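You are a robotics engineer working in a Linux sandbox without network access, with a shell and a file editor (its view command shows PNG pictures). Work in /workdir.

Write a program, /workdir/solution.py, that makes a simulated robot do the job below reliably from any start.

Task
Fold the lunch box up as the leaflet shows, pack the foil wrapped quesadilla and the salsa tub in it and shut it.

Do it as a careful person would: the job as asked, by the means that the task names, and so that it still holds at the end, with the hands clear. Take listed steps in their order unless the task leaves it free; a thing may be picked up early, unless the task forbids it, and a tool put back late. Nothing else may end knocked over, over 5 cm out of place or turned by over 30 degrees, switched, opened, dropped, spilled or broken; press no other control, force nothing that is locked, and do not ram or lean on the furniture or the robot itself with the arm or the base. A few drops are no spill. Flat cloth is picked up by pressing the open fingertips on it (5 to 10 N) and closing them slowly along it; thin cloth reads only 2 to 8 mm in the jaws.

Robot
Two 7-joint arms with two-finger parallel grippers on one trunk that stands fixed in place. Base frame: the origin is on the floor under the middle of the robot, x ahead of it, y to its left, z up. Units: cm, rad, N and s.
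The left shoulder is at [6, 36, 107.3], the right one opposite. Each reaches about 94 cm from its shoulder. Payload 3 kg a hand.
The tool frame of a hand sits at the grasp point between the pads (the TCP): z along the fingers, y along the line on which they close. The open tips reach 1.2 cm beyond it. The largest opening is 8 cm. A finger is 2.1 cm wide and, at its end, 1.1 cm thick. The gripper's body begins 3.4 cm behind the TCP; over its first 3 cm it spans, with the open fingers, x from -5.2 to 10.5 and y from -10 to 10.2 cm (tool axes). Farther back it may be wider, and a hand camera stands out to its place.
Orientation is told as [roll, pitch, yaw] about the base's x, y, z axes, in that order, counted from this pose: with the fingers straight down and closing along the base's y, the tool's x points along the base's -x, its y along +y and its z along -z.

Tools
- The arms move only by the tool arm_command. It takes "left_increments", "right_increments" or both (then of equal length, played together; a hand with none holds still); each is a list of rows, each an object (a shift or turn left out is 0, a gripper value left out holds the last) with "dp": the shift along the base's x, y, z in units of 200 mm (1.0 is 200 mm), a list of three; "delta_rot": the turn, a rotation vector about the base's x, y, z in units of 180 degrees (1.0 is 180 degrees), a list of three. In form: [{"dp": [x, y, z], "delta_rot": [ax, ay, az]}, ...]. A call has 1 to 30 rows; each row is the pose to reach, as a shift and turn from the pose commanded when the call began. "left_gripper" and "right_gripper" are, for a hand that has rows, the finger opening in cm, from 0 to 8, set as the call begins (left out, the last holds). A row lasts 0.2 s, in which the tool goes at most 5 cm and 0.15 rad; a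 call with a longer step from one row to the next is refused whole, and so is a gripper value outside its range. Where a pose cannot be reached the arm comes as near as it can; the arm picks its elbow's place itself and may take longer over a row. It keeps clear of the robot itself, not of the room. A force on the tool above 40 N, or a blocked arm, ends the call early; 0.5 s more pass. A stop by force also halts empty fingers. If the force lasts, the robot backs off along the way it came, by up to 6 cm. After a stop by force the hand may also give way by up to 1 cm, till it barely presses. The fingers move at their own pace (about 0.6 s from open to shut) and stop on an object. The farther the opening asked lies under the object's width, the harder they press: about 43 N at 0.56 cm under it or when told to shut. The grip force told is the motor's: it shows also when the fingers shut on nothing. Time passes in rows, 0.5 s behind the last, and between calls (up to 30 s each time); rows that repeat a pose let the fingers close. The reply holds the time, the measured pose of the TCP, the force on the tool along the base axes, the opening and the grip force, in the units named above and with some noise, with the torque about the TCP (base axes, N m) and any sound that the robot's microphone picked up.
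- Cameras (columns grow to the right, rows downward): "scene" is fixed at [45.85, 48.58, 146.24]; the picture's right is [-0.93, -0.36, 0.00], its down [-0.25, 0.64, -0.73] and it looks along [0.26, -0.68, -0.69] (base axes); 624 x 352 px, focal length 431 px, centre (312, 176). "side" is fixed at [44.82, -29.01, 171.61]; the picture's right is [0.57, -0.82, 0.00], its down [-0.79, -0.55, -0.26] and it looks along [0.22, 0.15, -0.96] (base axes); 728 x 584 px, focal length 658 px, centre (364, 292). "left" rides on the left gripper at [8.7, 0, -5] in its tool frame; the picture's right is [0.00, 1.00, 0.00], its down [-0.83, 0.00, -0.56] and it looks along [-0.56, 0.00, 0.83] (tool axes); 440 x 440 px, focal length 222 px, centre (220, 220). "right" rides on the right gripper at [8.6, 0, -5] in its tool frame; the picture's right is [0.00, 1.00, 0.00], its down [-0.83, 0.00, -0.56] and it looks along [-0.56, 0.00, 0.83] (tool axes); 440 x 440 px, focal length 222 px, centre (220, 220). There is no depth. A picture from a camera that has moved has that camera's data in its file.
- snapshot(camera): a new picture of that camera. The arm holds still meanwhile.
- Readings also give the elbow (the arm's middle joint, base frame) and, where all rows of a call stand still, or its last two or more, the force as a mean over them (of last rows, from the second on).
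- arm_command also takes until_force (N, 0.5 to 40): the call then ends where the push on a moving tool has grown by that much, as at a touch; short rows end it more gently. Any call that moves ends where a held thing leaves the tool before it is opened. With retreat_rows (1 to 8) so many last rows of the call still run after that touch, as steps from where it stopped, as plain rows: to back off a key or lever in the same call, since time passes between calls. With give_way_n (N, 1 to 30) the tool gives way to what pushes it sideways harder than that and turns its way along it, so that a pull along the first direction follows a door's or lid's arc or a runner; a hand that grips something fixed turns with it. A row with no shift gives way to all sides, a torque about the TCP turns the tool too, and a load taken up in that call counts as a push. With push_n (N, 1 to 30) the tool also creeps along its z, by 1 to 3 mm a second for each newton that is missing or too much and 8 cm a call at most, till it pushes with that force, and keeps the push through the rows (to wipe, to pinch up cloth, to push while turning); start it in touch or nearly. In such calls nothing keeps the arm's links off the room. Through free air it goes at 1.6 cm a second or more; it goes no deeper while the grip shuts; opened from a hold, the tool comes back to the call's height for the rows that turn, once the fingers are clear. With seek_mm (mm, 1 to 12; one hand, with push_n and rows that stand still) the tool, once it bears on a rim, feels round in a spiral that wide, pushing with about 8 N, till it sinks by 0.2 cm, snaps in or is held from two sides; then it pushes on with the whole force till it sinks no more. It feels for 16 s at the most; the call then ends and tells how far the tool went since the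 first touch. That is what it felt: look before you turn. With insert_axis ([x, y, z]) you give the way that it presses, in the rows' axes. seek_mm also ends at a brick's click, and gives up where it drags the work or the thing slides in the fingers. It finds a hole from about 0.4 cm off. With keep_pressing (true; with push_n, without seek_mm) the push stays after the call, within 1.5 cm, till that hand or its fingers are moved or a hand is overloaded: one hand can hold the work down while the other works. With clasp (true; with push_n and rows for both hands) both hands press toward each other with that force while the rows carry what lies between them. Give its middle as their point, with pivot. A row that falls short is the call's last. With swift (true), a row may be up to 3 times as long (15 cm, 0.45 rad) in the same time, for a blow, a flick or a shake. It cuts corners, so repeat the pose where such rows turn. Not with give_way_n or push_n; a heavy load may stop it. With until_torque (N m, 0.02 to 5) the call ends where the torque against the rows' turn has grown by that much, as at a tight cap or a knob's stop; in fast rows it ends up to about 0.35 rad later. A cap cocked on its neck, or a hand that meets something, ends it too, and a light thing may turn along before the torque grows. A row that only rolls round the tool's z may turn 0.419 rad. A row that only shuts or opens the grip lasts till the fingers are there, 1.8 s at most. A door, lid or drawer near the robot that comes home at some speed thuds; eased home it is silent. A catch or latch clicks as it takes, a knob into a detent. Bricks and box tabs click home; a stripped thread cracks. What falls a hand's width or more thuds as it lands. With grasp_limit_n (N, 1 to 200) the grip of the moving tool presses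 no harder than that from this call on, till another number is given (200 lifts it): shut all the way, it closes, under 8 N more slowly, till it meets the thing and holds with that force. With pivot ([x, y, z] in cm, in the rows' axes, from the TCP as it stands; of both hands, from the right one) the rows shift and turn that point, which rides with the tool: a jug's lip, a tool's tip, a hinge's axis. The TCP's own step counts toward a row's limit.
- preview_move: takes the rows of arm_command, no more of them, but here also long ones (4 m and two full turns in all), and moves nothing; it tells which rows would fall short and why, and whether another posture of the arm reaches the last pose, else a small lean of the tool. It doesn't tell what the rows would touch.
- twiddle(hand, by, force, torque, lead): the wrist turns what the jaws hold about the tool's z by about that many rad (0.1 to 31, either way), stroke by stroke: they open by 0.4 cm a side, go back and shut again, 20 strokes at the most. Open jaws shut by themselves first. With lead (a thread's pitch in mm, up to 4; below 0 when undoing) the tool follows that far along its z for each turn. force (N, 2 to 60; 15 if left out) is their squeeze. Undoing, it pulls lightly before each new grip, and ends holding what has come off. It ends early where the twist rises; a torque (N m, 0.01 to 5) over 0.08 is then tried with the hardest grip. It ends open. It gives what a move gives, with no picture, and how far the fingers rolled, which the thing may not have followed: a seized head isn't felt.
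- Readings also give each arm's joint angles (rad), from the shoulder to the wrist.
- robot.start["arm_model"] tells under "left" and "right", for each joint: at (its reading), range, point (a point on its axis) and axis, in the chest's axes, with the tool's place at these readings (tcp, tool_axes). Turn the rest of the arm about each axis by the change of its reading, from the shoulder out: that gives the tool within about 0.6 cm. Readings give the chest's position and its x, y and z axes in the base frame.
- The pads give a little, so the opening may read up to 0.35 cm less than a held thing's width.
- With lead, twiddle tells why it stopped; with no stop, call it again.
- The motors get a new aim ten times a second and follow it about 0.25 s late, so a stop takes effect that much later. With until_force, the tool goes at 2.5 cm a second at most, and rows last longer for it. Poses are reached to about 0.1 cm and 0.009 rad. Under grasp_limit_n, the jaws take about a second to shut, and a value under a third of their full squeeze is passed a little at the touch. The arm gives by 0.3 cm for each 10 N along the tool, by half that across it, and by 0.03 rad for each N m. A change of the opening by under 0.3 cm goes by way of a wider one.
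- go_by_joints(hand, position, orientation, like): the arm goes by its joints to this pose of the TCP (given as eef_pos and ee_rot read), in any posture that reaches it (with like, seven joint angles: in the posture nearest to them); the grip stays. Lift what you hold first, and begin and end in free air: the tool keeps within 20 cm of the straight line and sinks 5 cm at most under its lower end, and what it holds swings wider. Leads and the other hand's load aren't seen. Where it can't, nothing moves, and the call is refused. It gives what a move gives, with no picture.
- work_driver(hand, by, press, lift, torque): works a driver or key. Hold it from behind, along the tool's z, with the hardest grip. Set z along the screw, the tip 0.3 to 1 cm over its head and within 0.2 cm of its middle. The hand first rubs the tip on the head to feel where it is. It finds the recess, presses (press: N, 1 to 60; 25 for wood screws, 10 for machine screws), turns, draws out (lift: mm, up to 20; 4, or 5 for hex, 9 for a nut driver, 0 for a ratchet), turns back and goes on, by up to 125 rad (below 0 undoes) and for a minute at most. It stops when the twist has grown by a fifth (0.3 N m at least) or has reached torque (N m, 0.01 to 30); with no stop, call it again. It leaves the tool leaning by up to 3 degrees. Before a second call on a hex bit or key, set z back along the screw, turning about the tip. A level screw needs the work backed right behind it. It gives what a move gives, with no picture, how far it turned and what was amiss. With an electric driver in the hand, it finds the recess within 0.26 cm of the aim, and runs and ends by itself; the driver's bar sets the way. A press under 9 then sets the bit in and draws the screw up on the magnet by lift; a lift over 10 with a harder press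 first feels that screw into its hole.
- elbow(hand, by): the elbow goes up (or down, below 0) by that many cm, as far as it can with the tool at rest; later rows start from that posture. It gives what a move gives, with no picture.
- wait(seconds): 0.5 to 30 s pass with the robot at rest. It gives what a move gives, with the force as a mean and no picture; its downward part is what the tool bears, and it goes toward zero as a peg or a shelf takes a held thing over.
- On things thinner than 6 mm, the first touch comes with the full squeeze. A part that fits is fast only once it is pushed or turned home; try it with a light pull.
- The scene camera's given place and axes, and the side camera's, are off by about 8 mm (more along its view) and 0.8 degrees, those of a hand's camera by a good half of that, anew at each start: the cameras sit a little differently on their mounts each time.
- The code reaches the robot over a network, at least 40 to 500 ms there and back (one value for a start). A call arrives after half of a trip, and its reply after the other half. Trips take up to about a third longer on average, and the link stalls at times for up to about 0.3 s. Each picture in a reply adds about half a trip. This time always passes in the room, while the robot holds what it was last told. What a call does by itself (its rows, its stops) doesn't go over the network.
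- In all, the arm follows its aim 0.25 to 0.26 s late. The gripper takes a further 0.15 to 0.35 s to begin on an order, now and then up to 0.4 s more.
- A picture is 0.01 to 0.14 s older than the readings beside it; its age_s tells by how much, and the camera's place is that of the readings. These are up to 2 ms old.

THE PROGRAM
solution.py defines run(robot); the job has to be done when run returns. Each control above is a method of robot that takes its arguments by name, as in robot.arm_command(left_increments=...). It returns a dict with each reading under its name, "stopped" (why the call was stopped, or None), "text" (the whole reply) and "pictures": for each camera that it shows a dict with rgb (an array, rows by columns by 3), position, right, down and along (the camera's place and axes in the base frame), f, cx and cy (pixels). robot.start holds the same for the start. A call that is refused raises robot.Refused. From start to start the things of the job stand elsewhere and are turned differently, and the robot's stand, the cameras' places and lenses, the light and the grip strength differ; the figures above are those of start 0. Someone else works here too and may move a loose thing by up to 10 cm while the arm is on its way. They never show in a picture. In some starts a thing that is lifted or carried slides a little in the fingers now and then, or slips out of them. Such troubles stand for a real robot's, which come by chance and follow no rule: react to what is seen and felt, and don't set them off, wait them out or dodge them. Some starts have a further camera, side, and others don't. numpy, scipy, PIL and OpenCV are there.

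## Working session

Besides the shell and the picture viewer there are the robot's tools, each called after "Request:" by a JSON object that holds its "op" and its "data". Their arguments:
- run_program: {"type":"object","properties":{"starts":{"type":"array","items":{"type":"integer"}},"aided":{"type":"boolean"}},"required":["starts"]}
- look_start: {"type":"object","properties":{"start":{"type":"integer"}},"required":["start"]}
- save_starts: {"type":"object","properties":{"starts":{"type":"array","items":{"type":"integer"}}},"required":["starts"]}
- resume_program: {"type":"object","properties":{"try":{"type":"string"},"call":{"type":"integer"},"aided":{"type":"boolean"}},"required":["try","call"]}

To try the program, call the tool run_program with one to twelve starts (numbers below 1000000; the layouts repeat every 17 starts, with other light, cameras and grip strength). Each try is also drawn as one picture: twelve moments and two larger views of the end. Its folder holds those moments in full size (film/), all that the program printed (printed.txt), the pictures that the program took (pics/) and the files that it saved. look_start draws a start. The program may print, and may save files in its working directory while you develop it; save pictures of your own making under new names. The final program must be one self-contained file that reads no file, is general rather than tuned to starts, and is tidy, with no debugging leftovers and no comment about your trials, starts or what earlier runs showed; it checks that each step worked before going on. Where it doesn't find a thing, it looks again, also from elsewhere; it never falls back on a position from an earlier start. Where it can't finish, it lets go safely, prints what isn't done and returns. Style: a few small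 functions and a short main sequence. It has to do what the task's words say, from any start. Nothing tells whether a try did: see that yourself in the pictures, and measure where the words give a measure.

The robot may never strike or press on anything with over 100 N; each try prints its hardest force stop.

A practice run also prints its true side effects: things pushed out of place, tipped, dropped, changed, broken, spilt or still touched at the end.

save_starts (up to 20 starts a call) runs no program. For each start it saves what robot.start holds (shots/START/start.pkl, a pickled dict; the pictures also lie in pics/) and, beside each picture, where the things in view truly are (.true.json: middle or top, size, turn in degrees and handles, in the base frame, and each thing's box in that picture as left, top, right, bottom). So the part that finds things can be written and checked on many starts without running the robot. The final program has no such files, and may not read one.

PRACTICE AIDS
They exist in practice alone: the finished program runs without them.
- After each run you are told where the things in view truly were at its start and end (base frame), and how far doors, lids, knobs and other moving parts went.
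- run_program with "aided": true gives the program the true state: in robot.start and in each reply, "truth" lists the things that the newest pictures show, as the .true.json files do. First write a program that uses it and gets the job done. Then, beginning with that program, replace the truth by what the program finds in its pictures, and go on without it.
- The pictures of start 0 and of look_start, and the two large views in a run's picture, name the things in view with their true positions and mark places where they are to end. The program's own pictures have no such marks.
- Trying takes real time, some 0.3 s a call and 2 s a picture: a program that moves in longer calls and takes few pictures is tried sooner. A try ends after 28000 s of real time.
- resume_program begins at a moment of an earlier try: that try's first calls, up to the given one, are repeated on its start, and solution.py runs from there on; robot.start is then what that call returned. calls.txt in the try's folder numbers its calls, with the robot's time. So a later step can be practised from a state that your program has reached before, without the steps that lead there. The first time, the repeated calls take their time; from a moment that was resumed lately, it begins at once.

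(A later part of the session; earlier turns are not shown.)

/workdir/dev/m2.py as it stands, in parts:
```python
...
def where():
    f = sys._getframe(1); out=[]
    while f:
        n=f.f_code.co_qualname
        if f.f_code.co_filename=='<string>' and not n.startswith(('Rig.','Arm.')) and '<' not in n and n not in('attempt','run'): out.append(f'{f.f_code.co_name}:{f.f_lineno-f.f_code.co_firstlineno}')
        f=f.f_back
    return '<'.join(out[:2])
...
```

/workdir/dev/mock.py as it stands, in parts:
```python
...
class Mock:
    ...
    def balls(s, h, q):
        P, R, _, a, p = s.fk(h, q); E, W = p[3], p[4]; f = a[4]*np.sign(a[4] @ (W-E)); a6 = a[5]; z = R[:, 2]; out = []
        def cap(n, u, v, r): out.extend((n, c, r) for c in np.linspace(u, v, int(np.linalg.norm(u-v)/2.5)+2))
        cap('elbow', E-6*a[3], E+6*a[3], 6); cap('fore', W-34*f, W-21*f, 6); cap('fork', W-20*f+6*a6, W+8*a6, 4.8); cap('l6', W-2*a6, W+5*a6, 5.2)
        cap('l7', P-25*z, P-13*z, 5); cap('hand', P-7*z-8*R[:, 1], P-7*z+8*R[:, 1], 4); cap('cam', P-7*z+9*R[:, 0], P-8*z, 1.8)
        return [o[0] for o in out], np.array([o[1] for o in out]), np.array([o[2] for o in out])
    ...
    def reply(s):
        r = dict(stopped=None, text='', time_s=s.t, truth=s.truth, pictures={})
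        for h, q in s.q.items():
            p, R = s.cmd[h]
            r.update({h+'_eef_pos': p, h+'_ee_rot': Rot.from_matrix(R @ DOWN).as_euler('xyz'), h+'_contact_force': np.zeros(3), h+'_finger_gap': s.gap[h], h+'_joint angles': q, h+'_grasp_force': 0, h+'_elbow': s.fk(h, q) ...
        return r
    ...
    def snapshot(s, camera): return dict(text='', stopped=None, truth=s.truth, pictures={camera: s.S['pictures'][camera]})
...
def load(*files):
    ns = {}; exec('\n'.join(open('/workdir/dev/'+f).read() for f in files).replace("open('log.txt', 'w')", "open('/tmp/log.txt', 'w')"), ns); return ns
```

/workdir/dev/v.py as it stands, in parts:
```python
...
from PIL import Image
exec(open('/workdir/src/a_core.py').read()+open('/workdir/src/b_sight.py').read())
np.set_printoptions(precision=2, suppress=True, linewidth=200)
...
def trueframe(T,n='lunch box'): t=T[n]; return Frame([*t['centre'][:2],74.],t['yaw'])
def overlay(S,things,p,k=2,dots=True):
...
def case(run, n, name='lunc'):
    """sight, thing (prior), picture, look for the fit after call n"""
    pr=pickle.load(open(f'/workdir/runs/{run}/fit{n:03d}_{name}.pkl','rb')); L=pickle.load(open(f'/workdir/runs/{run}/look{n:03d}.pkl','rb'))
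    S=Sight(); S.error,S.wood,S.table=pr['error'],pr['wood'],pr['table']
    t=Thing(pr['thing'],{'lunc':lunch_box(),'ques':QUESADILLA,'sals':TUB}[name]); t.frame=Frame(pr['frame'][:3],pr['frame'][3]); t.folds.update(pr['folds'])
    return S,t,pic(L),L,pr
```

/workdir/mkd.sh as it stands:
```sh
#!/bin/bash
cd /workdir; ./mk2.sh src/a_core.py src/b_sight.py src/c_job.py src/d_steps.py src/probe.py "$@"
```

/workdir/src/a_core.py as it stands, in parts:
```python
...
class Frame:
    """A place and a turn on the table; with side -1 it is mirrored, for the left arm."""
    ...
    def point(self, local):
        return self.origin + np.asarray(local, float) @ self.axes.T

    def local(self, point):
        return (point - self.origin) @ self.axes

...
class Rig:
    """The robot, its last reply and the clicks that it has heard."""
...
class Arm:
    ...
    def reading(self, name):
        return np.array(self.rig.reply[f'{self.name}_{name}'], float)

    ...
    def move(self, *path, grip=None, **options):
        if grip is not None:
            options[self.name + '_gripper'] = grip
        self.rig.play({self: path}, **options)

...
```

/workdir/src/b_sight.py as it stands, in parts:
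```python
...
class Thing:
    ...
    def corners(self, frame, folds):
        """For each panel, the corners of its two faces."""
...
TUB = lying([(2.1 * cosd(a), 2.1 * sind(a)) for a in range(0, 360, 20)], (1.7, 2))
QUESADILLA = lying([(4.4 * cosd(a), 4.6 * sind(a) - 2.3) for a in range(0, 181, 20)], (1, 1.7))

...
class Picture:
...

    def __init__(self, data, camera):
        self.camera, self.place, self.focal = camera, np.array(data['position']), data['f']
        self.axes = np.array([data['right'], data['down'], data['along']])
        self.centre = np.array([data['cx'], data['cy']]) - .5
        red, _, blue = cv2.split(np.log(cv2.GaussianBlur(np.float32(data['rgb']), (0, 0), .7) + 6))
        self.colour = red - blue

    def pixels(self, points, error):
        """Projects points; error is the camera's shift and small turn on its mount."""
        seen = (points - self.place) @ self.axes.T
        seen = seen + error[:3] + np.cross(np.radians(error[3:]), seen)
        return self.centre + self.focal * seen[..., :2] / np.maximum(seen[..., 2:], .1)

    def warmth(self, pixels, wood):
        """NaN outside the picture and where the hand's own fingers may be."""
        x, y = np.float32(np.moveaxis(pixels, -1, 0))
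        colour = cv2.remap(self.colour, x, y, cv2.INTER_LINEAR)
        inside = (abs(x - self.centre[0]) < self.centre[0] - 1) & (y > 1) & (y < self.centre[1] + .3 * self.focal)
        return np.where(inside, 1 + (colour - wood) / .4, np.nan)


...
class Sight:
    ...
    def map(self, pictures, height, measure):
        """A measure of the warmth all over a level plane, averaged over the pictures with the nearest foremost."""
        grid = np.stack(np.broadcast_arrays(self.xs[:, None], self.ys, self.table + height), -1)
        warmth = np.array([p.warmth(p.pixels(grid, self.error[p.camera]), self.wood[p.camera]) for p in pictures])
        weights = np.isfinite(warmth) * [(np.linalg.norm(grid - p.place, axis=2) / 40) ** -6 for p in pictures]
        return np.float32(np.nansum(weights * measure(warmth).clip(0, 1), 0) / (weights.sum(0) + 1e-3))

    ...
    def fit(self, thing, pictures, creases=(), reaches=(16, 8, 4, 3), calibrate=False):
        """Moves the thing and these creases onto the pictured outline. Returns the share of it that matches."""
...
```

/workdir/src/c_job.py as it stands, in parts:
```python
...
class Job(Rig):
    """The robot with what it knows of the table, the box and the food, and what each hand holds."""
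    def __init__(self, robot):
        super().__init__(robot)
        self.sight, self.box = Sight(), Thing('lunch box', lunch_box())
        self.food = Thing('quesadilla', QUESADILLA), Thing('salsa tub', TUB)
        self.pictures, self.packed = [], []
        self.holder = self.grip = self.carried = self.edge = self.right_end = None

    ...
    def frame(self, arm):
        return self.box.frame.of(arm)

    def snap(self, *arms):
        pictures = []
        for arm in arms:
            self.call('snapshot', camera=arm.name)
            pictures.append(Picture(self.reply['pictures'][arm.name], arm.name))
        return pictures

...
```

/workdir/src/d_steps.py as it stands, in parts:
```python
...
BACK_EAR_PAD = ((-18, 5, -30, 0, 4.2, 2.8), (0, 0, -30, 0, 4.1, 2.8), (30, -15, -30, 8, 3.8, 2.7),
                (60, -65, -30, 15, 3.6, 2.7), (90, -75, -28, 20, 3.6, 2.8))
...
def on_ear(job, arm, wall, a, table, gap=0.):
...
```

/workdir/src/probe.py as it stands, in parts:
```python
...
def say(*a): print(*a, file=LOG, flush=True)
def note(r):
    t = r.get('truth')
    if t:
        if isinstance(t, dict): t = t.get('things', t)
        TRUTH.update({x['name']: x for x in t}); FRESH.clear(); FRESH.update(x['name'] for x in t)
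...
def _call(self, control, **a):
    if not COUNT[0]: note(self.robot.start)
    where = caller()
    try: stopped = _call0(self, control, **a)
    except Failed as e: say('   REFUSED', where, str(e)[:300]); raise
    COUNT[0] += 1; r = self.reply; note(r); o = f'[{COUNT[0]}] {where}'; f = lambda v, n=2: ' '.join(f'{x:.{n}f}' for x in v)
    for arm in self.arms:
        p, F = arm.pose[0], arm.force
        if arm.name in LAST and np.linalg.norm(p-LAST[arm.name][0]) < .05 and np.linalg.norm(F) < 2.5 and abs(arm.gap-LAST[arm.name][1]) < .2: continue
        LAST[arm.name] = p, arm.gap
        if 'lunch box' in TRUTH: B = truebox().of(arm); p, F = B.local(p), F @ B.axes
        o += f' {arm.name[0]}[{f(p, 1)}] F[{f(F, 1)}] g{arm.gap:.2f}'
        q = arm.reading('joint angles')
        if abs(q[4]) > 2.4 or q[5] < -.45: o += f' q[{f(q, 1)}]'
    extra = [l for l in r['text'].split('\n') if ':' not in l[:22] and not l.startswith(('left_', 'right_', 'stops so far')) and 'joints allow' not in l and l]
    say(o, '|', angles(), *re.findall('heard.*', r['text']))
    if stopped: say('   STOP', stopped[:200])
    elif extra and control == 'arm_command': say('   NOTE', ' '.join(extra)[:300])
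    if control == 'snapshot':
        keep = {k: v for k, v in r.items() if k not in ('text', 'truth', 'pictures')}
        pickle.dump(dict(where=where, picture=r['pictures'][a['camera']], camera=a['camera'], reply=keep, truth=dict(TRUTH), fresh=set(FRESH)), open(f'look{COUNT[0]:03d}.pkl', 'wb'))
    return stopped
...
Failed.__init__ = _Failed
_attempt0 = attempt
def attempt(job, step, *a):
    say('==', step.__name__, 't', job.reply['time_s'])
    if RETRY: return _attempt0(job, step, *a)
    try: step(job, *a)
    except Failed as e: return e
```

View /tmp/b.png

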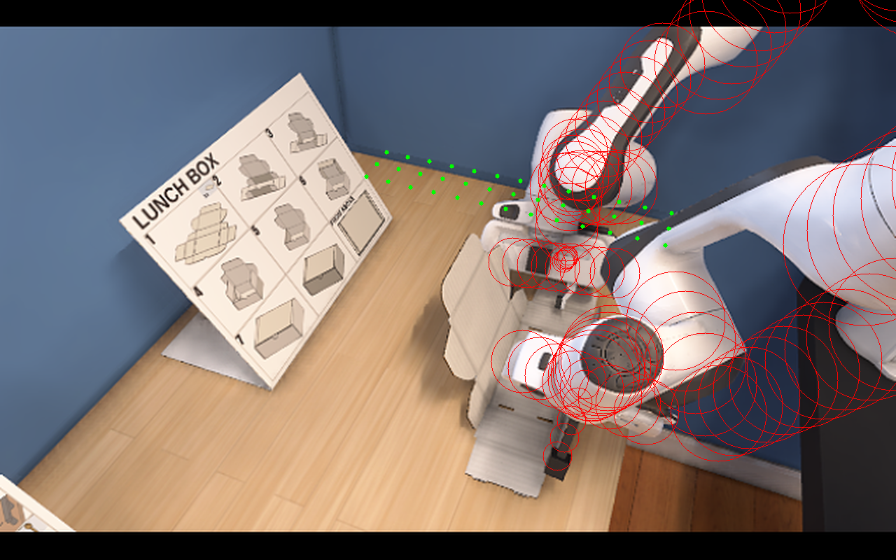

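```bash
cd /workdir && python3 - <<'E'
s=open('dev/mock.py').read()
s=s.replace("a6 = a[5]; z","a6 = a[5]*(1 if h == 'right' else -1); z")
open('dev/mock.py','w').write(s)
s=open('src/probe.py').read()
i=s.index("_attempt0 = attempt")
s=s[:i]+'''_attempt0 = attempt
STATE = None; STEP = [-1]; LAST_STEP = 99
def fr(f): return None if f is None else (*map(float, f.origin), float(f.yaw))
def state_of(job):
    S = job.sight
    return dict(step=STEP[0], call=COUNT[0], error={k: v.tolist() for k, v in S.error.items()}, wood={k: float(v) for k, v in S.wood.items()}, table=float(S.table),
                box=fr(job.box.frame), folds={k: float(v) for k, v in job.box.folds.items()}, food=[fr(f.frame) for f in job.food], edge=job.edge and float(job.edge), right_end=job.right_end and float(job.right_end),
                holder=job.holder and job.holder.name, grip=next((n for n in ('CARRYING', 'LEANING', 'UPRIGHT', 'LOCKED') if globals()[n] is job.grip), None), packed=len(job.packed),
                aims={a.name: (a.aim[0].tolist(), a.aim[1].tolist()) for a in job.arms}, readings={k: np.asarray(v).tolist() for k, v in job.reply.items() if k.startswith(('left_', 'right_'))})
def restore(job, s):
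    S = job.sight; S.error = {k: np.array(v) for k, v in s['error'].items()}; S.wood, S.table = s['wood'], s['table']; F = lambda f: Frame(f[:3], f[3])
    job.box.frame = F(s['box']); job.box.folds.update(s['folds']); job.edge, job.right_end = s['edge'], s['right_end']
    for f, x in zip(job.food, s['food']): f.frame = F(x)
    job.holder = s['holder'] and getattr(job, s['holder']); job.grip = s['grip'] and globals()[s['grip']]; job.packed = list(job.food[:s['packed']]); COUNT[0] = s['call']
    for a in job.arms: a.aim = tuple(map(np.array, s['aims'][a.name]))
    note(job.robot.start)
_Rig0 = Rig.__init__
def _Rig(self, robot):
    if STATE:
        robot.start = {**STATE['readings'], 'time_s': 0, 'arm_model': STATE['arm_model'], 'chest position': [0, 0, 107.3], **robot.start}
    _Rig0(self, robot)
Rig.__init__ = _Rig
def attempt(job, step, *a):
    STEP[0] += 1
    if STATE and STEP[0] < STATE['step'] or STEP[0] > LAST_STEP: return
    if STATE and STEP[0] == STATE['step']: restore(job, STATE)
    open(f'state{STEP[0]:02d}.txt', 'w').write(repr({**state_of(job), 'arm_model': job.robot.start['arm_model']}))
    say('==', STEP[0], step.__name__, 't', job.reply['time_s'])
    if RETRY: return _attempt0(job, step, *a)
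    try: step(job, *a)
    except Failed as e: return e
'''
s=s.replace("""    if stopped: say('   STOP', stopped[:200])
""","""    if stopped: say('   STOP', stopped[:130], '|', ' '.join(extra)[len(stopped):][:300], *[f(arm.reading('joint angles'), 1) for arm in self.arms if 'blocked' in stopped])
""")
open('src/probe.py','w').write(s)
E
cat > res.sh <<'E'
#!/bin/bash
# res.sh RUN STEP [LAST_STEP] [extra files]: build a dev solution that starts at that step of that run
cd /workdir; (echo "STATE = $(cat runs/$1/state$(printf %02d $2).txt)"; echo "LAST_STEP = ${3:-99}") > /tmp/state.py; ./mkd.sh /tmp/state.py "${@:4}"; grep -o "'call': [0-9]*" /tmp/state.py
E
chmod +x res.sh
cat > src/x2.py <<'E'
def run(robot):
    job = Job(robot); job.box.frame = Frame((53.65, -9.55, 74), -91.2); job.box.folds.update(back=66, front=82); arm = job.right
    path = [on_ear(job, arm, 'back', a, BACK_EAR_PAD, 7) for a in (-18, -10, 0, 10, 20)]
    for c in ('side', 'right', 'left'): robot.snapshot(camera=c)
    try:
        for p in path[1:]:
            arm.move(p, step=1.5); say(job.reply['text'][:0], arm.reading('joint angles'), arm.reading('elbow'), arm.reading('wrist_torque'))
    except Failed as e: say(job.reply['text'])
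    for c in ('side', 'right', 'left'): robot.snapshot(camera=c)
E
./mkd.sh src/x2.py
```

```text
(no output)
```

Request:
{"op": "resume_program", "data": {"try": "087_start0", "call": 184, "aided": true}}

```text
start 0: the program ran to its end; ended at 278 s after 10 calls; force stops 0; side effects: lunch front is still touched; lunch right back ear is still touched; picture: runs/088_start0/film.png
truly, at the start (base frame, cm): lunch box middle [60.2, -11.8, 74.1], turned -30.0 degrees; foil wrapped quesadilla middle [49.3, -31.8, 74.8], turned 155.0 degrees; lunch box inside top [60.4, -11.5, 74.3], turned -30.0 degrees; salsa tub middle [67.8, -35.3, 75.0], turned -77.0 degrees; lunch box left back ear middle [55.1, 0.0, 74.1], turned to 0.0 degrees (shut 90.0, open 0.0); lunch box left inner wall middle [45.8, -3.5, 74.1], turned to 0.0 degrees (shut 90.0, open 0.0); lunch box left wall top middle [48.2, -4.9, 74.1], turned to 0.0 degrees (shut 90.0, open 0.0); lunch box left outer wall middle [50.7, -6.4, 74.1], turned to -0.0 degrees (shut 90.0, open 0.0); lunch box left lid wing middle [60.2, 6.2, 74.1], turned to 0.0 degrees (shut 90.0, open 0.0); lunch box left front ear middle [47.4, -13.3, 74.1], turned to -0.0 degrees (shut 90.0, open 0.0); lunch box back wall middle [64.1, -5.1, 74.1], turned to -0.0 degrees (shut 90.0, open 0.0); lunch box lid middle [67.9, 1.5, 74.1], turned to -0.0 degrees (shut 90.0, open 0.0); white lid middle [48.0, 26.2, 75.2], turned 90.0 degrees; green lid middle [56.8, 26.2, 75.2], turned 90.0 degrees; lunch box tuck flap middle [71.6, 7.8, 74.1], turned to -0.0 degrees (shut 90.0, open 0.0); lunch box front wall middle [56.3, -18.5, 74.1], turned to 0.0 degrees (shut 90.0, open 0.0)
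truly, at the end (base frame, cm): lunch box middle [53.5, -9.0, 74.2], turned -91.0 degrees; foil wrapped quesadilla middle [50.2, -40.7, 74.8], turned -180.0 degrees; lunch box inside top [53.9, -9.0, 74.3], turned -91.0 degrees; salsa tub middle [61.2, -40.7, 75.0], turned -78.0 degrees; lunch box right back ear middle [58.9, -19.3, 76.6], turned to 10.5 degrees (shut 90.0, open 0.0); lunch box right wall top middle [53.2, -22.8, 74.2], turned to 0.3 degrees (shut 90.0, open 0.0); lunch box right outer wall middle [53.3, -19.9, 74.2], turned to 0.0 degrees (shut 90.0, open 0.0); lunch box left front ear middle [48.1, 1.4, 76.5], turned to 0.2 degrees (shut 90.0, open 0.0); lunch box front wall middle [47.9, -8.9, 76.7], turned to 81.5 degrees (shut 90.0, open 0.0); lunch box right inner wall middle [53.1, -25.6, 74.2], turned to -0.0 degrees (shut 90.0, open 0.0); lunch box right front ear middle [47.7, -19.2, 76.6], turned to 0.2 degrees (shut 90.0, open 0.0); lunch box left outer wall middle [53.7, 1.9, 74.2], turned to 0.3 degrees (shut 90.0, open 0.0); lunch box right lid wing middle [61.9, -18.2, 83.9], turned to 1.2 degrees (shut 90.0, open 0.0); lunch box left wall top middle [53.8, 4.8, 74.2], turned to -0.1 degrees (shut 90.0, open 0.0); lunch box left back ear middle [59.8, 1.1, 76.4], turned to -1.1 degrees (shut 90.0, open 0.0); lunch box back wall middle [59.6, -9.1, 76.6], turned to 70.8 degrees (shut 90.0, open 0.0)
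truly, parts that move: lunch box left back ear turns from 90 (shut) to 0 (open) degrees: 0 at the start, -3.3 to 0.3 on the way, -1.1 at the end; lunch box left inner wall turns from 90 (shut) to 0 (open) degrees: 0 at the start, 0 to 0.5 on the way, 0.2 at the end; lunch box left wall top turns from 90 (shut) to 0 (open) degrees: 0 at the start, -0.3 to 0 on the way, -0.1 at the end; lunch box left outer wall turns from 90 (shut) to 0 (open) degrees: -0 at the start, -0.6 to 0.6 on the way, 0.3 at the end; lunch box left lid wing turns from 90 (shut) to 0 (open) degrees: 0 at the start, 0 to 0.4 on the way, 0.3 at the end; lunch box left front ear turns from 90 (shut) to 0 (open) degrees: -0 at the start, -0 to 0.2 on the way, 0.2 at the end; lunch box back wall turns from 90 (shut) to 0 (open) degrees: -0 at the start, -0 to 138 on the way, 70.8 at the end; lunch box lid turns from 90 (shut) to 0 (open) degrees: -0 at the start, -0.5 to 13.2 on the way, 0.2 at the end
```

```bash
cd /workdir; cat runs/088_start0/log.txt | cut -c1-220; ls runs/088_start0/pics; python3 - <<'E'
import glob
from PIL import Image
fs=sorted(glob.glob('/workdir/runs/088_start0/pics/*.png')); print(fs)
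a=[Image.open(f) for f in fs if 'side' in f][-2:]; b=[Image.open(f) for f in fs if 'right' in f][-2:]
im=Image.new('RGB',(728+440,584)); im.paste(a[0],(0,0)); im.paste(b[0],(728,0)); im.save('/tmp/a.png')
E
```

```text
[1] run:6 l[5.2 -5.8 4.0] F[-0.0 -0.5 3.8] g0.25 r[13.0 4.3 2.9] F[0.3 0.7 -0.2] g6.99 | BW=64 FW=82 @53.5,-9.0,-91
 [ 0.35  0.56 -0.17  2.17  1.18  0.67 -2.43] [ 28.67 -29.25 129.65] [-0.02 -0.01 -0.03]
[2] run:6 l[5.2 -5.8 4.0] F[0.5 -0.1 4.2] g0.25 r[13.2 3.6 3.1] F[0.7 -0.4 -1.2] g6.99 | BW=64? FW=82 @53.5,-9.0,-91
 [ 0.36  0.54 -0.17  2.21  1.2   0.64 -2.41] [ 28.24 -29.06 130.32] [-0.03  0.02  0.02]
[3] run:6 l[5.2 -5.8 4.0] F[-0.1 -0.5 3.1] g0.25 r[13.0 3.0 3.6] F[0.4 0.4 0.4] g7.00 | BW=64 FW=82 RBE=6 @53.5,-9.0,-91
 [ 0.37  0.52 -0.17  2.23  1.21  0.65 -2.34] [ 27.66 -29.12 130.65] [-0.01 -0.01 -0.04]
[4] run:6 l[5.2 -5.8 4.0] F[-0.9 -1.3 4.0] g0.25 r[12.7 2.3 4.1] F[0.6 0.4 0.0] g7.00 | BW=71 FW=82 RBE=11 @53.5,-9.0,-91
 [ 0.38  0.49 -0.17  2.25  1.22  0.65 -2.27] [ 26.87 -29.37 131.38] [-0.01  0.03 -0.03]
218_side.json
218_side.png
219_right.json
219_right.png
220_left.json
220_left.png
225_side.json
225_side.png
226_right.json
226_right.png
227_left.json
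227_left.png
['/workdir/runs/088_start0/pics/218_side.png', '/workdir/runs/088_start0/pics/219_right.png', '/workdir/runs/088_start0/pics/220_left.png', '/workdir/runs/088_start0/pics/225_side.png', '/workdir/runs/088_start0/pics/226_right.png', '/workdir/runs/088_start0/pics/227_left.png']
```

View /tmp/a.png

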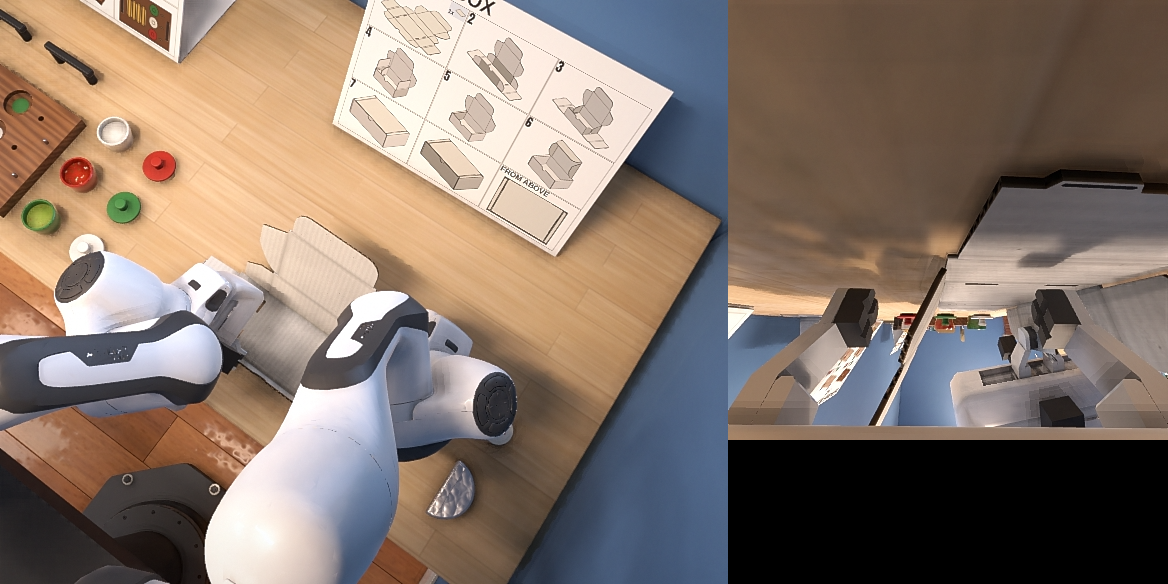

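```bash
cd /workdir && cat > /tmp/p.py <<'E'
exec(open('/workdir/dev/v.py').read())
ims=[]
for run,n,name in (('087_start14',26,'ques'),('087_start14',29,'ques'),('087_start3',32,'ques'),('087_start9',29,'sals'),('087_start9',31,'sals')):
    S,t,p,L,pr=case(run,n,name); t.frame=trueframe(L['truth'],{'ques':'foil wrapped quesadilla','sals':'salsa tub'}[name]); ims.append(overlay(S,[t],p,1))
for run,n in (('087_start9',35),('087_start0',34),('087_start0',53)):
    L=pickle.load(open(f'/workdir/runs/{run}/look{n:03d}.pkl','rb')); ims.append(L['picture']['rgb'])
print([i.shape for i in ims]); print({k:v for k,v in L['truth'].items() if 'tub' in k or 'ques' in k})
ims=[cv2.resize(i,(400,400)) for i in ims]
Image.fromarray(np.vstack([np.hstack(ims[:4]),np.hstack(ims[4:])])).save('/tmp/a.png')
E
python3 /tmp/p.py
```

```text
[(440, 440, 3), (440, 440, 3), (440, 440, 3), (440, 440, 3), (440, 440, 3), (440, 440, 3), (440, 440, 3), (440, 440, 3)]
{'foil wrapped quesadilla': {'name': 'foil wrapped quesadilla', 'centre': [50.1, -40.7, 74.8], 'size': [8.8, 4.7, 1.7], 'yaw': -180.0, 'tilt': 0, 'foot_top_z': [74.0, 75.7]}, 'salsa tub': {'name': 'salsa tub', 'centre': [61.1, -40.8, 76.4], 'size': [4.2, 4.2, 2.0], 'yaw': -78.0, 'tilt': 1, 'foot_top_z': [75.4, 77.5]}}
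```

View /tmp/a.png

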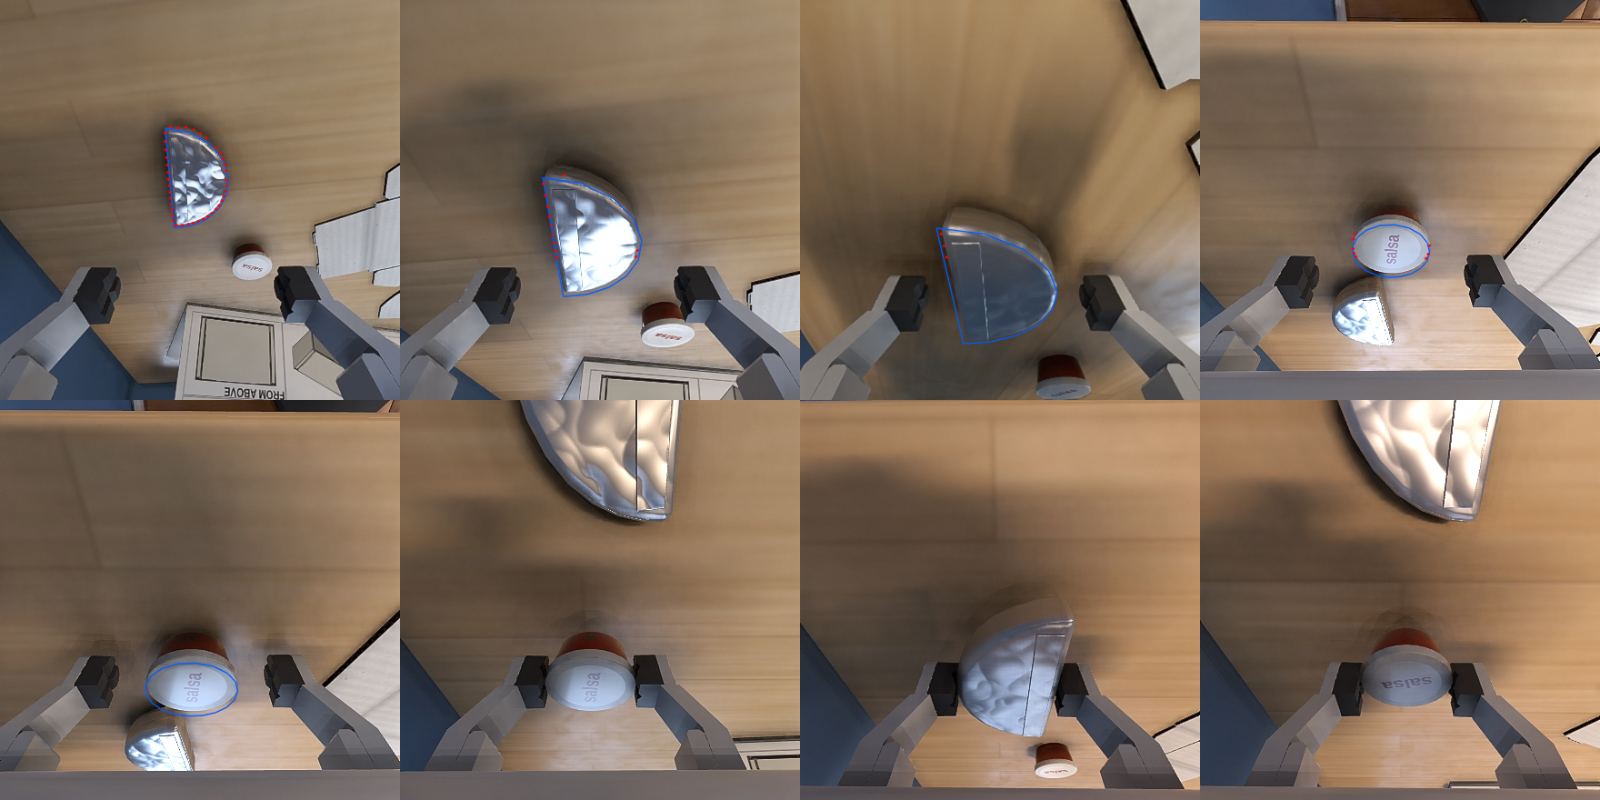

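```bash
cd /workdir && python3 - <<'E'
s=open('src/b_sight.py').read()
s=s.replace('''    def __init__(self, data, camera):
        self.camera, self.place, self.focal = camera, np.array(data['position']), data['f']
''','''    def __init__(self, data, camera, gap=0.):
        self.camera, self.gap, self.place, self.focal = camera, gap, np.array(data['position']), data['f']
''')
s=s.replace('''        inside = (abs(x - self.centre[0]) < self.centre[0] - 1) & (y > 1) & (y < self.centre[1] + .3 * self.focal)
''','''        aside = abs(x - self.centre[0])
        lowest = self.centre[1] + self.focal * np.where(aside < .043 * self.gap * self.focal, .75, .3)
        inside = (aside < self.centre[0] - 1) & (y > 1) & (y < lowest)
''')
s=s.replace("(1, 1.7))","(1.3, 1.7))")
open('src/b_sight.py','w').write(s)
s=open('src/c_job.py').read()
s=s.replace("def snap(self, *arms):","def snap(self, *arms, gap=0.):").replace("[arm.name], arm.name))","[arm.name], arm.name, gap))")
open('src/c_job.py','w').write(s)
E
cat > /tmp/p.py <<'E'
exec(open('/workdir/dev/v.py').read())
import os
for f in sorted(glob.glob('/workdir/runs/087_*/fit*_[qs]*.pkl')):
    run=f.split('/')[-2]; n=int(f[-12:-9]); name=f[-8:-4]
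    if not os.path.exists(f'/workdir/runs/{run}/look{n:03d}.pkl') or (n>50 and run!='087_start0'): continue
    S,t,p,L,pr=case(run,n,name); p.gap=7.4; B=trueframe(L['truth'],{'ques':'foil wrapped quesadilla','sals':'salsa tub'}[name]); o=''
    for d in ((0,0),(1.5,0),(0,1.5),(4,0)):
        t.frame=Frame(B.point((*d,0)),B.yaw); f0=t.frame.origin; q=S.fit(t,[p],reaches=(10,6)); o+=f' | {q:.2f} {B.local(t.frame.origin)[:2]} {np.linalg.norm(t.frame.origin-f0):.1f}'
    print(run[4:],n,name,f"{L['reply']['right_eef_pos'][2]-74:.0f}",o)
E
python3 /tmp/p.py
```

```text
start0 25 ques 11  | 0.88 [ 0.04 -0.  ] 0.0 | 0.88 [ 0.04 -0.  ] 1.5 | 0.88 [ 0.04 -0.  ] 1.5 | 0.21 [4.1  0.03] 0.1
start0 28 ques 4  | 0.85 [-0.03  0.01] 0.0 | 0.67 [0.17 0.02] 1.3 | 0.00 [-0.   1.5] 0.0 | 0.17 [4.   0.07] 0.1
start0 30 ques 2  | 0.69 [-0.13 -0.05] 0.1 | 0.57 [0.25 0.05] 1.2 | 0.33 [ 0.46 -0.35] 1.9 | 0.09 [4.22 0.15] 0.3
start0 39 ques 12  | 0.88 [-0.    0.09] 0.1 | 0.88 [-0.02  0.08] 1.5 | 0.60 [0.39 0.11] 1.4 | 0.21 [3.42 0.07] 0.6
start0 44 sals 11  | 0.86 [ 0.02 -0.09] 0.1 | 0.86 [ 0.02 -0.09] 1.5 | 0.10 [-0.02  2.21] 0.7 | 0.00 [4. 0.] 0.0
start0 47 sals 5  | 0.86 [ 0.03 -0.14] 0.1 | 0.86 [ 0.03 -0.13] 1.5 | 0.31 [ 0.04 -0.18] 1.7 | 0.00 [4. 0.] 0.0
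start0 49 sals 2  | 0.76 [ 0.01 -0.12] 0.1 | 0.33 [ 0.16 -0.1 ] 1.3 | 0.36 [0.01 0.18] 1.3 | 0.00 [4. 0.] 0.0
start0 58 sals 12  | 0.86 [ 0.03 -0.08] 0.1 | 0.86 [ 0.03 -0.08] 1.5 | 0.17 [0.07 2.  ] 0.5 | 0.05 [ 3.39 -0.7 ] 0.9
start14 26 ques 11  | 0.83 [-0.22 -0.06] 0.2 | 0.69 [-0.09 -0.08] 1.6 | 0.62 [-0.04 -0.11] 1.6 | 0.19 [ 3.04 -0.03] 1.0
start14 29 ques 5  | 0.44 [-0.03  0.01] 0.0 | 0.27 [1.28 0.04] 0.2 | 0.00 [0.  1.5] 0.0 | 0.15 [4.   0.07] 0.1
start14 33 ques 11  | 0.67 [-0.22 -0.07] 0.2 | 0.54 [-0.26 -0.09] 1.8 | 0.50 [-0.12 -0.03] 1.5 | 0.19 [ 3.42 -0.03] 0.6
start14 36 ques 4  | 0.54 [0.   0.01] 0.0 | 0.44 [0.62 0.03] 0.9 | 0.23 [-0.28 -0.31] 1.8 | 0.15 [4.   0.07] 0.1
start14 38 ques 2  | 0.36 [0.02 0.1 ] 0.1 | 0.24 [1.51 0.12] 0.1 | 0.05 [0.88 1.23] 0.9 | 0.23 [4.   0.14] 0.1
start14 42 ques 11  | 0.77 [-0.12 -0.07] 0.1 | 0.69 [-0.09 -0.09] 1.6 | 0.73 [-0.12 -0.08] 1.6 | 0.19 [ 3.2  -0.02] 0.8
start14 45 ques 4  | 0.48 [-0.01 -0.01] 0.0 | 0.40 [0.59 0.01] 0.9 | 0.00 [0.  1.5] 0.0 | 0.15 [4.   0.06] 0.1
start14 49 ques 11  | 0.77 [-0.2  -0.06] 0.2 | 0.67 [-0.05 -0.09] 1.6 | 0.81 [-0.19 -0.06] 1.6 | 0.19 [ 2.92 -0.03] 1.1
start3 27 ques 11  | 0.83 [-0.01  0.08] 0.1 | 0.81 [0.02 0.08] 1.5 | 0.83 [-0.    0.08] 1.4 | 0.21 [2.72 0.05] 1.3
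start3 30 ques 5  | 0.75 [-0.15  0.11] 0.2 | 0.29 [0.83 0.11] 0.7 | 0.69 [-0.16  0.11] 1.4 | 0.19 [3.84 0.15] 0.2
start3 32 ques 2  | 0.79 [0.11 0.12] 0.2 | 0.30 [0.82 0.14] 0.7 | 0.56 [-0.21  0.09] 1.4 | 0.25 [4.01 0.18] 0.2
start3 36 ques 11  | 0.83 [-0.04  0.06] 0.1 | 0.81 [-0.01  0.05] 1.5 | 0.83 [-0.08  0.07] 1.4 | 0.21 [3.08 0.04] 0.9
start3 39 ques 4  | 0.83 [-0.03  0.08] 0.1 | 0.83 [-0.04  0.08] 1.5 | 0.77 [-0.09  0.09] 1.4 | 0.19 [3.69 0.11] 0.3
start3 41 ques 2  | 0.80 [0.14 0.1 ] 0.2 | 0.36 [0.83 0.12] 0.7 | 0.66 [-0.38  0.14] 1.4 | 0.29 [4.01 0.16] 0.2
start3 45 ques 11  | 0.81 [0.03 0.04] 0.1 | 0.81 [0.08 0.03] 1.4 | 0.81 [0.03 0.05] 1.5 | 0.21 [ 2.63 -0.01] 1.4
start3 48 ques 4  | 0.73 [-0.09  0.08] 0.1 | 0.69 [-0.11  0.08] 1.6 | 0.40 [-0.19 -0.18] 1.7 | 0.21 [2.75 0.1 ] 1.2
start3 50 ques 2  | 0.78 [0.15 0.1 ] 0.2 | 0.33 [0.69 0.12] 0.8 | 0.60 [-0.22  0.1 ] 1.4 | 0.29 [4.01 0.16] 0.2
start9 26 sals 11  | 0.86 [0.25 0.03] 0.2 | 0.86 [0.25 0.03] 1.3 | 0.55 [0.25 0.  ] 1.5 | 0.00 [ 4. -0.] 0.0
start9 29 sals 4  | 0.67 [0.36 0.02] 0.4 | 0.67 [0.36 0.02] 1.1 | 0.64 [0.36 0.02] 1.5 | 0.00 [ 4. -0.] 0.0
start9 31 sals 2  | 0.74 [0.42 0.03] 0.4 | 0.71 [0.43 0.03] 1.1 | 0.37 [0.36 0.26] 1.3 | 0.00 [ 4. -0.] 0.0
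start9 40 sals 12  | 0.86 [ 0.12 -0.03] 0.1 | 0.86 [ 0.12 -0.03] 1.4 | 0.86 [ 0.12 -0.03] 1.5 | 0.00 [ 4. -0.] 0.0
```

```bash
cd /workdir && cat > /tmp/p.py <<'E'
exec(open('/workdir/dev/v.py').read())
import os
def share(S,t,p):
    top=t.corners(t.frame,t.folds)[0][1]; mid=top.mean(0)
    pts=mid+np.linspace(.4,.9,6)[:,None,None]*(np.vstack([top,np.linspace(top[0],top[-1],8)] if len(top)<15 else [top])-mid)
    w=p.warmth(p.pixels(pts,S.error[p.camera]),S.wood[p.camera]); return (w<.6).sum()/np.isfinite(w).sum()
for f in sorted(glob.glob('/workdir/runs/087_*/fit*_[qs]*.pkl')):
    run=f.split('/')[-2]; n=int(f[-12:-9]); name=f[-8:-4]
    if not os.path.exists(f'/workdir/runs/{run}/look{n:03d}.pkl') or (n>50 and run!='087_start0'): continue
    S,t,p,L,pr=case(run,n,name); p.gap=7.4; B=trueframe(L['truth'],{'ques':'foil wrapped quesadilla','sals':'salsa tub'}[name]); o=''
    if L['reply']['right_eef_pos'][2]>80: continue
    o=f'{share(S,t,p):.2f} |'
    for d in ((0,0),(1.5,0),(-1.5,0),(0,1.5),(0,-1.5),(3,0),(-3,0)):
        t.frame=Frame(B.point((*d,0)),B.yaw); o+=f' {share(S,t,p):.2f}'
    print(run[4:],n,name,f"{L['reply']['right_eef_pos'][2]-74:.0f}",o)
E
python3 /tmp/p.py; python3 dev/m2.py 14,0 3 15 | grep -E "arms|^[0-9]|ymin" | sed -E 's/ [lr]J? [a-z0-9+-]+\/[A-Z]+=[-0-9.]+;//g'
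```

```text
start0 28 ques 4 1.00 | 1.00 0.87 0.96 0.81 0.79 0.60 0.73
start0 30 ques 2 1.00 | 1.00 0.90 0.89 0.86 0.87 0.62 0.75
start0 47 sals 5 1.00 | 1.00 0.97 0.59 0.94 0.72 0.77 0.21
start0 49 sals 2 1.00 | 1.00 0.99 0.82 0.94 0.79 0.93 0.48
start14 29 ques 5 1.00 | 1.00 1.00 0.88 0.94 0.81 1.00 0.62
start14 36 ques 4 1.00 | 1.00 1.00 0.86 0.94 0.81 1.00 0.60
start14 38 ques 2 1.00 | 1.00 1.00 0.90 0.98 0.88 1.00 0.69
start14 45 ques 4 1.00 | 1.00 1.00 0.88 0.94 0.84 1.00 0.61
start3 30 ques 5 1.00 | 1.00 0.81 0.87 0.68 0.50 0.63 0.62
start3 32 ques 2 1.00 | 1.00 0.96 0.91 0.84 0.58 0.92 0.61
start3 39 ques 4 1.00 | 1.00 0.83 0.87 0.67 0.56 0.64 0.61
start3 41 ques 2 1.00 | 1.00 0.97 0.90 0.94 0.60 0.97 0.62
start3 48 ques 4 1.00 | 1.00 0.82 0.87 0.68 0.56 0.65 0.59
start3 50 ques 2 1.00 | 1.00 0.98 0.89 0.84 0.65 0.93 0.62
start9 29 sals 4 1.00 | 0.98 0.84 0.80 0.86 1.00 0.47 0.72
start9 31 sals 2 1.00 | 0.97 0.87 0.77 0.85 1.00 0.58 0.74
14 3 raise_front 54 calls 83 s
14 4 raise_back 22 calls 34 s
14 5 fold_right_ears 46 calls 71 s
    14 start_back_ear:6<fold_right_ears:4 arms=1.3 fork l6;
    14 fold_ear:7<fold_right_ears:5 arms=0.0 fork l6;
    14 fold_ear:9<fold_right_ears:5 arms=0.0 fork l6;
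    14 fold_ear:7<fold_right_ears:7 arms=1.7 fork l6; j6=0.01;
    14 fold_ear:9<fold_right_ears:7 arms=1.7 fork l6; j6=0.01;
14 6 crease_right_flap 16 calls 25 s
14 7 fold_left_ears 21 calls 30 s
    14 fold_ear:7<fold_left_ears:3 arms=3.6 hand l7; j6=0.0;
    14 fold_ear:9<fold_left_ears:3 arms=3.6 hand l7; j6=0.0;
14 8 lock_right_side 30 calls 43 s
14 9 crease_left_flap 44 calls 72 s
    14 start_back_ear:6<crease_left_flap:4 arms=3.6 fork l6; j6=0.02;
14 10 lock_left_side 17 calls 24 s
14 11 place_box 19 calls 24 s
14 12 pack 21 calls 21 s
14 13 pack 22 calls 22 s
14 14 fold_wings 23 calls 36 s
14 15 shut_lid 22 calls 31 s
0 3 raise_front 66 calls 100 s
0 4 raise_back 22 calls 34 s
0 5 fold_right_ears 46 calls 70 s
    0 start_back_ear:6<fold_right_ears:4 arms=1.4 fork l6;
    0 fold_ear:7<fold_right_ears:5 arms=0.1 fork l6;
    0 fold_ear:9<fold_right_ears:5 arms=0.1 fork l6;
    0 fold_ear:7<fold_right_ears:7 arms=1.7 fork l6; j6=0.01;
    0 fold_ear:9<fold_right_ears:7 arms=1.7 fork l6; j6=0.01;
0 6 crease_right_flap 16 calls 25 s
0 7 fold_left_ears 21 calls 30 s
    0 fold_ear:7<fold_left_ears:3 arms=3.6 hand l7; j6=0.0;
    0 fold_ear:9<fold_left_ears:3 arms=3.6 hand l7; j6=0.0;
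0 8 lock_right_side 30 calls 43 s
0 9 crease_left_flap 44 calls 72 s
    0 start_back_ear:6<crease_left_flap:4 arms=3.6 fork l6; j6=0.02;
0 10 lock_left_side 17 calls 24 s
0 11 place_box 19 calls 24 s
0 12 pack 21 calls 21 s
0 13 pack 22 calls 23 s
0 14 fold_wings 23 calls 36 s
0 15 shut_lid 22 calls 31 s
```

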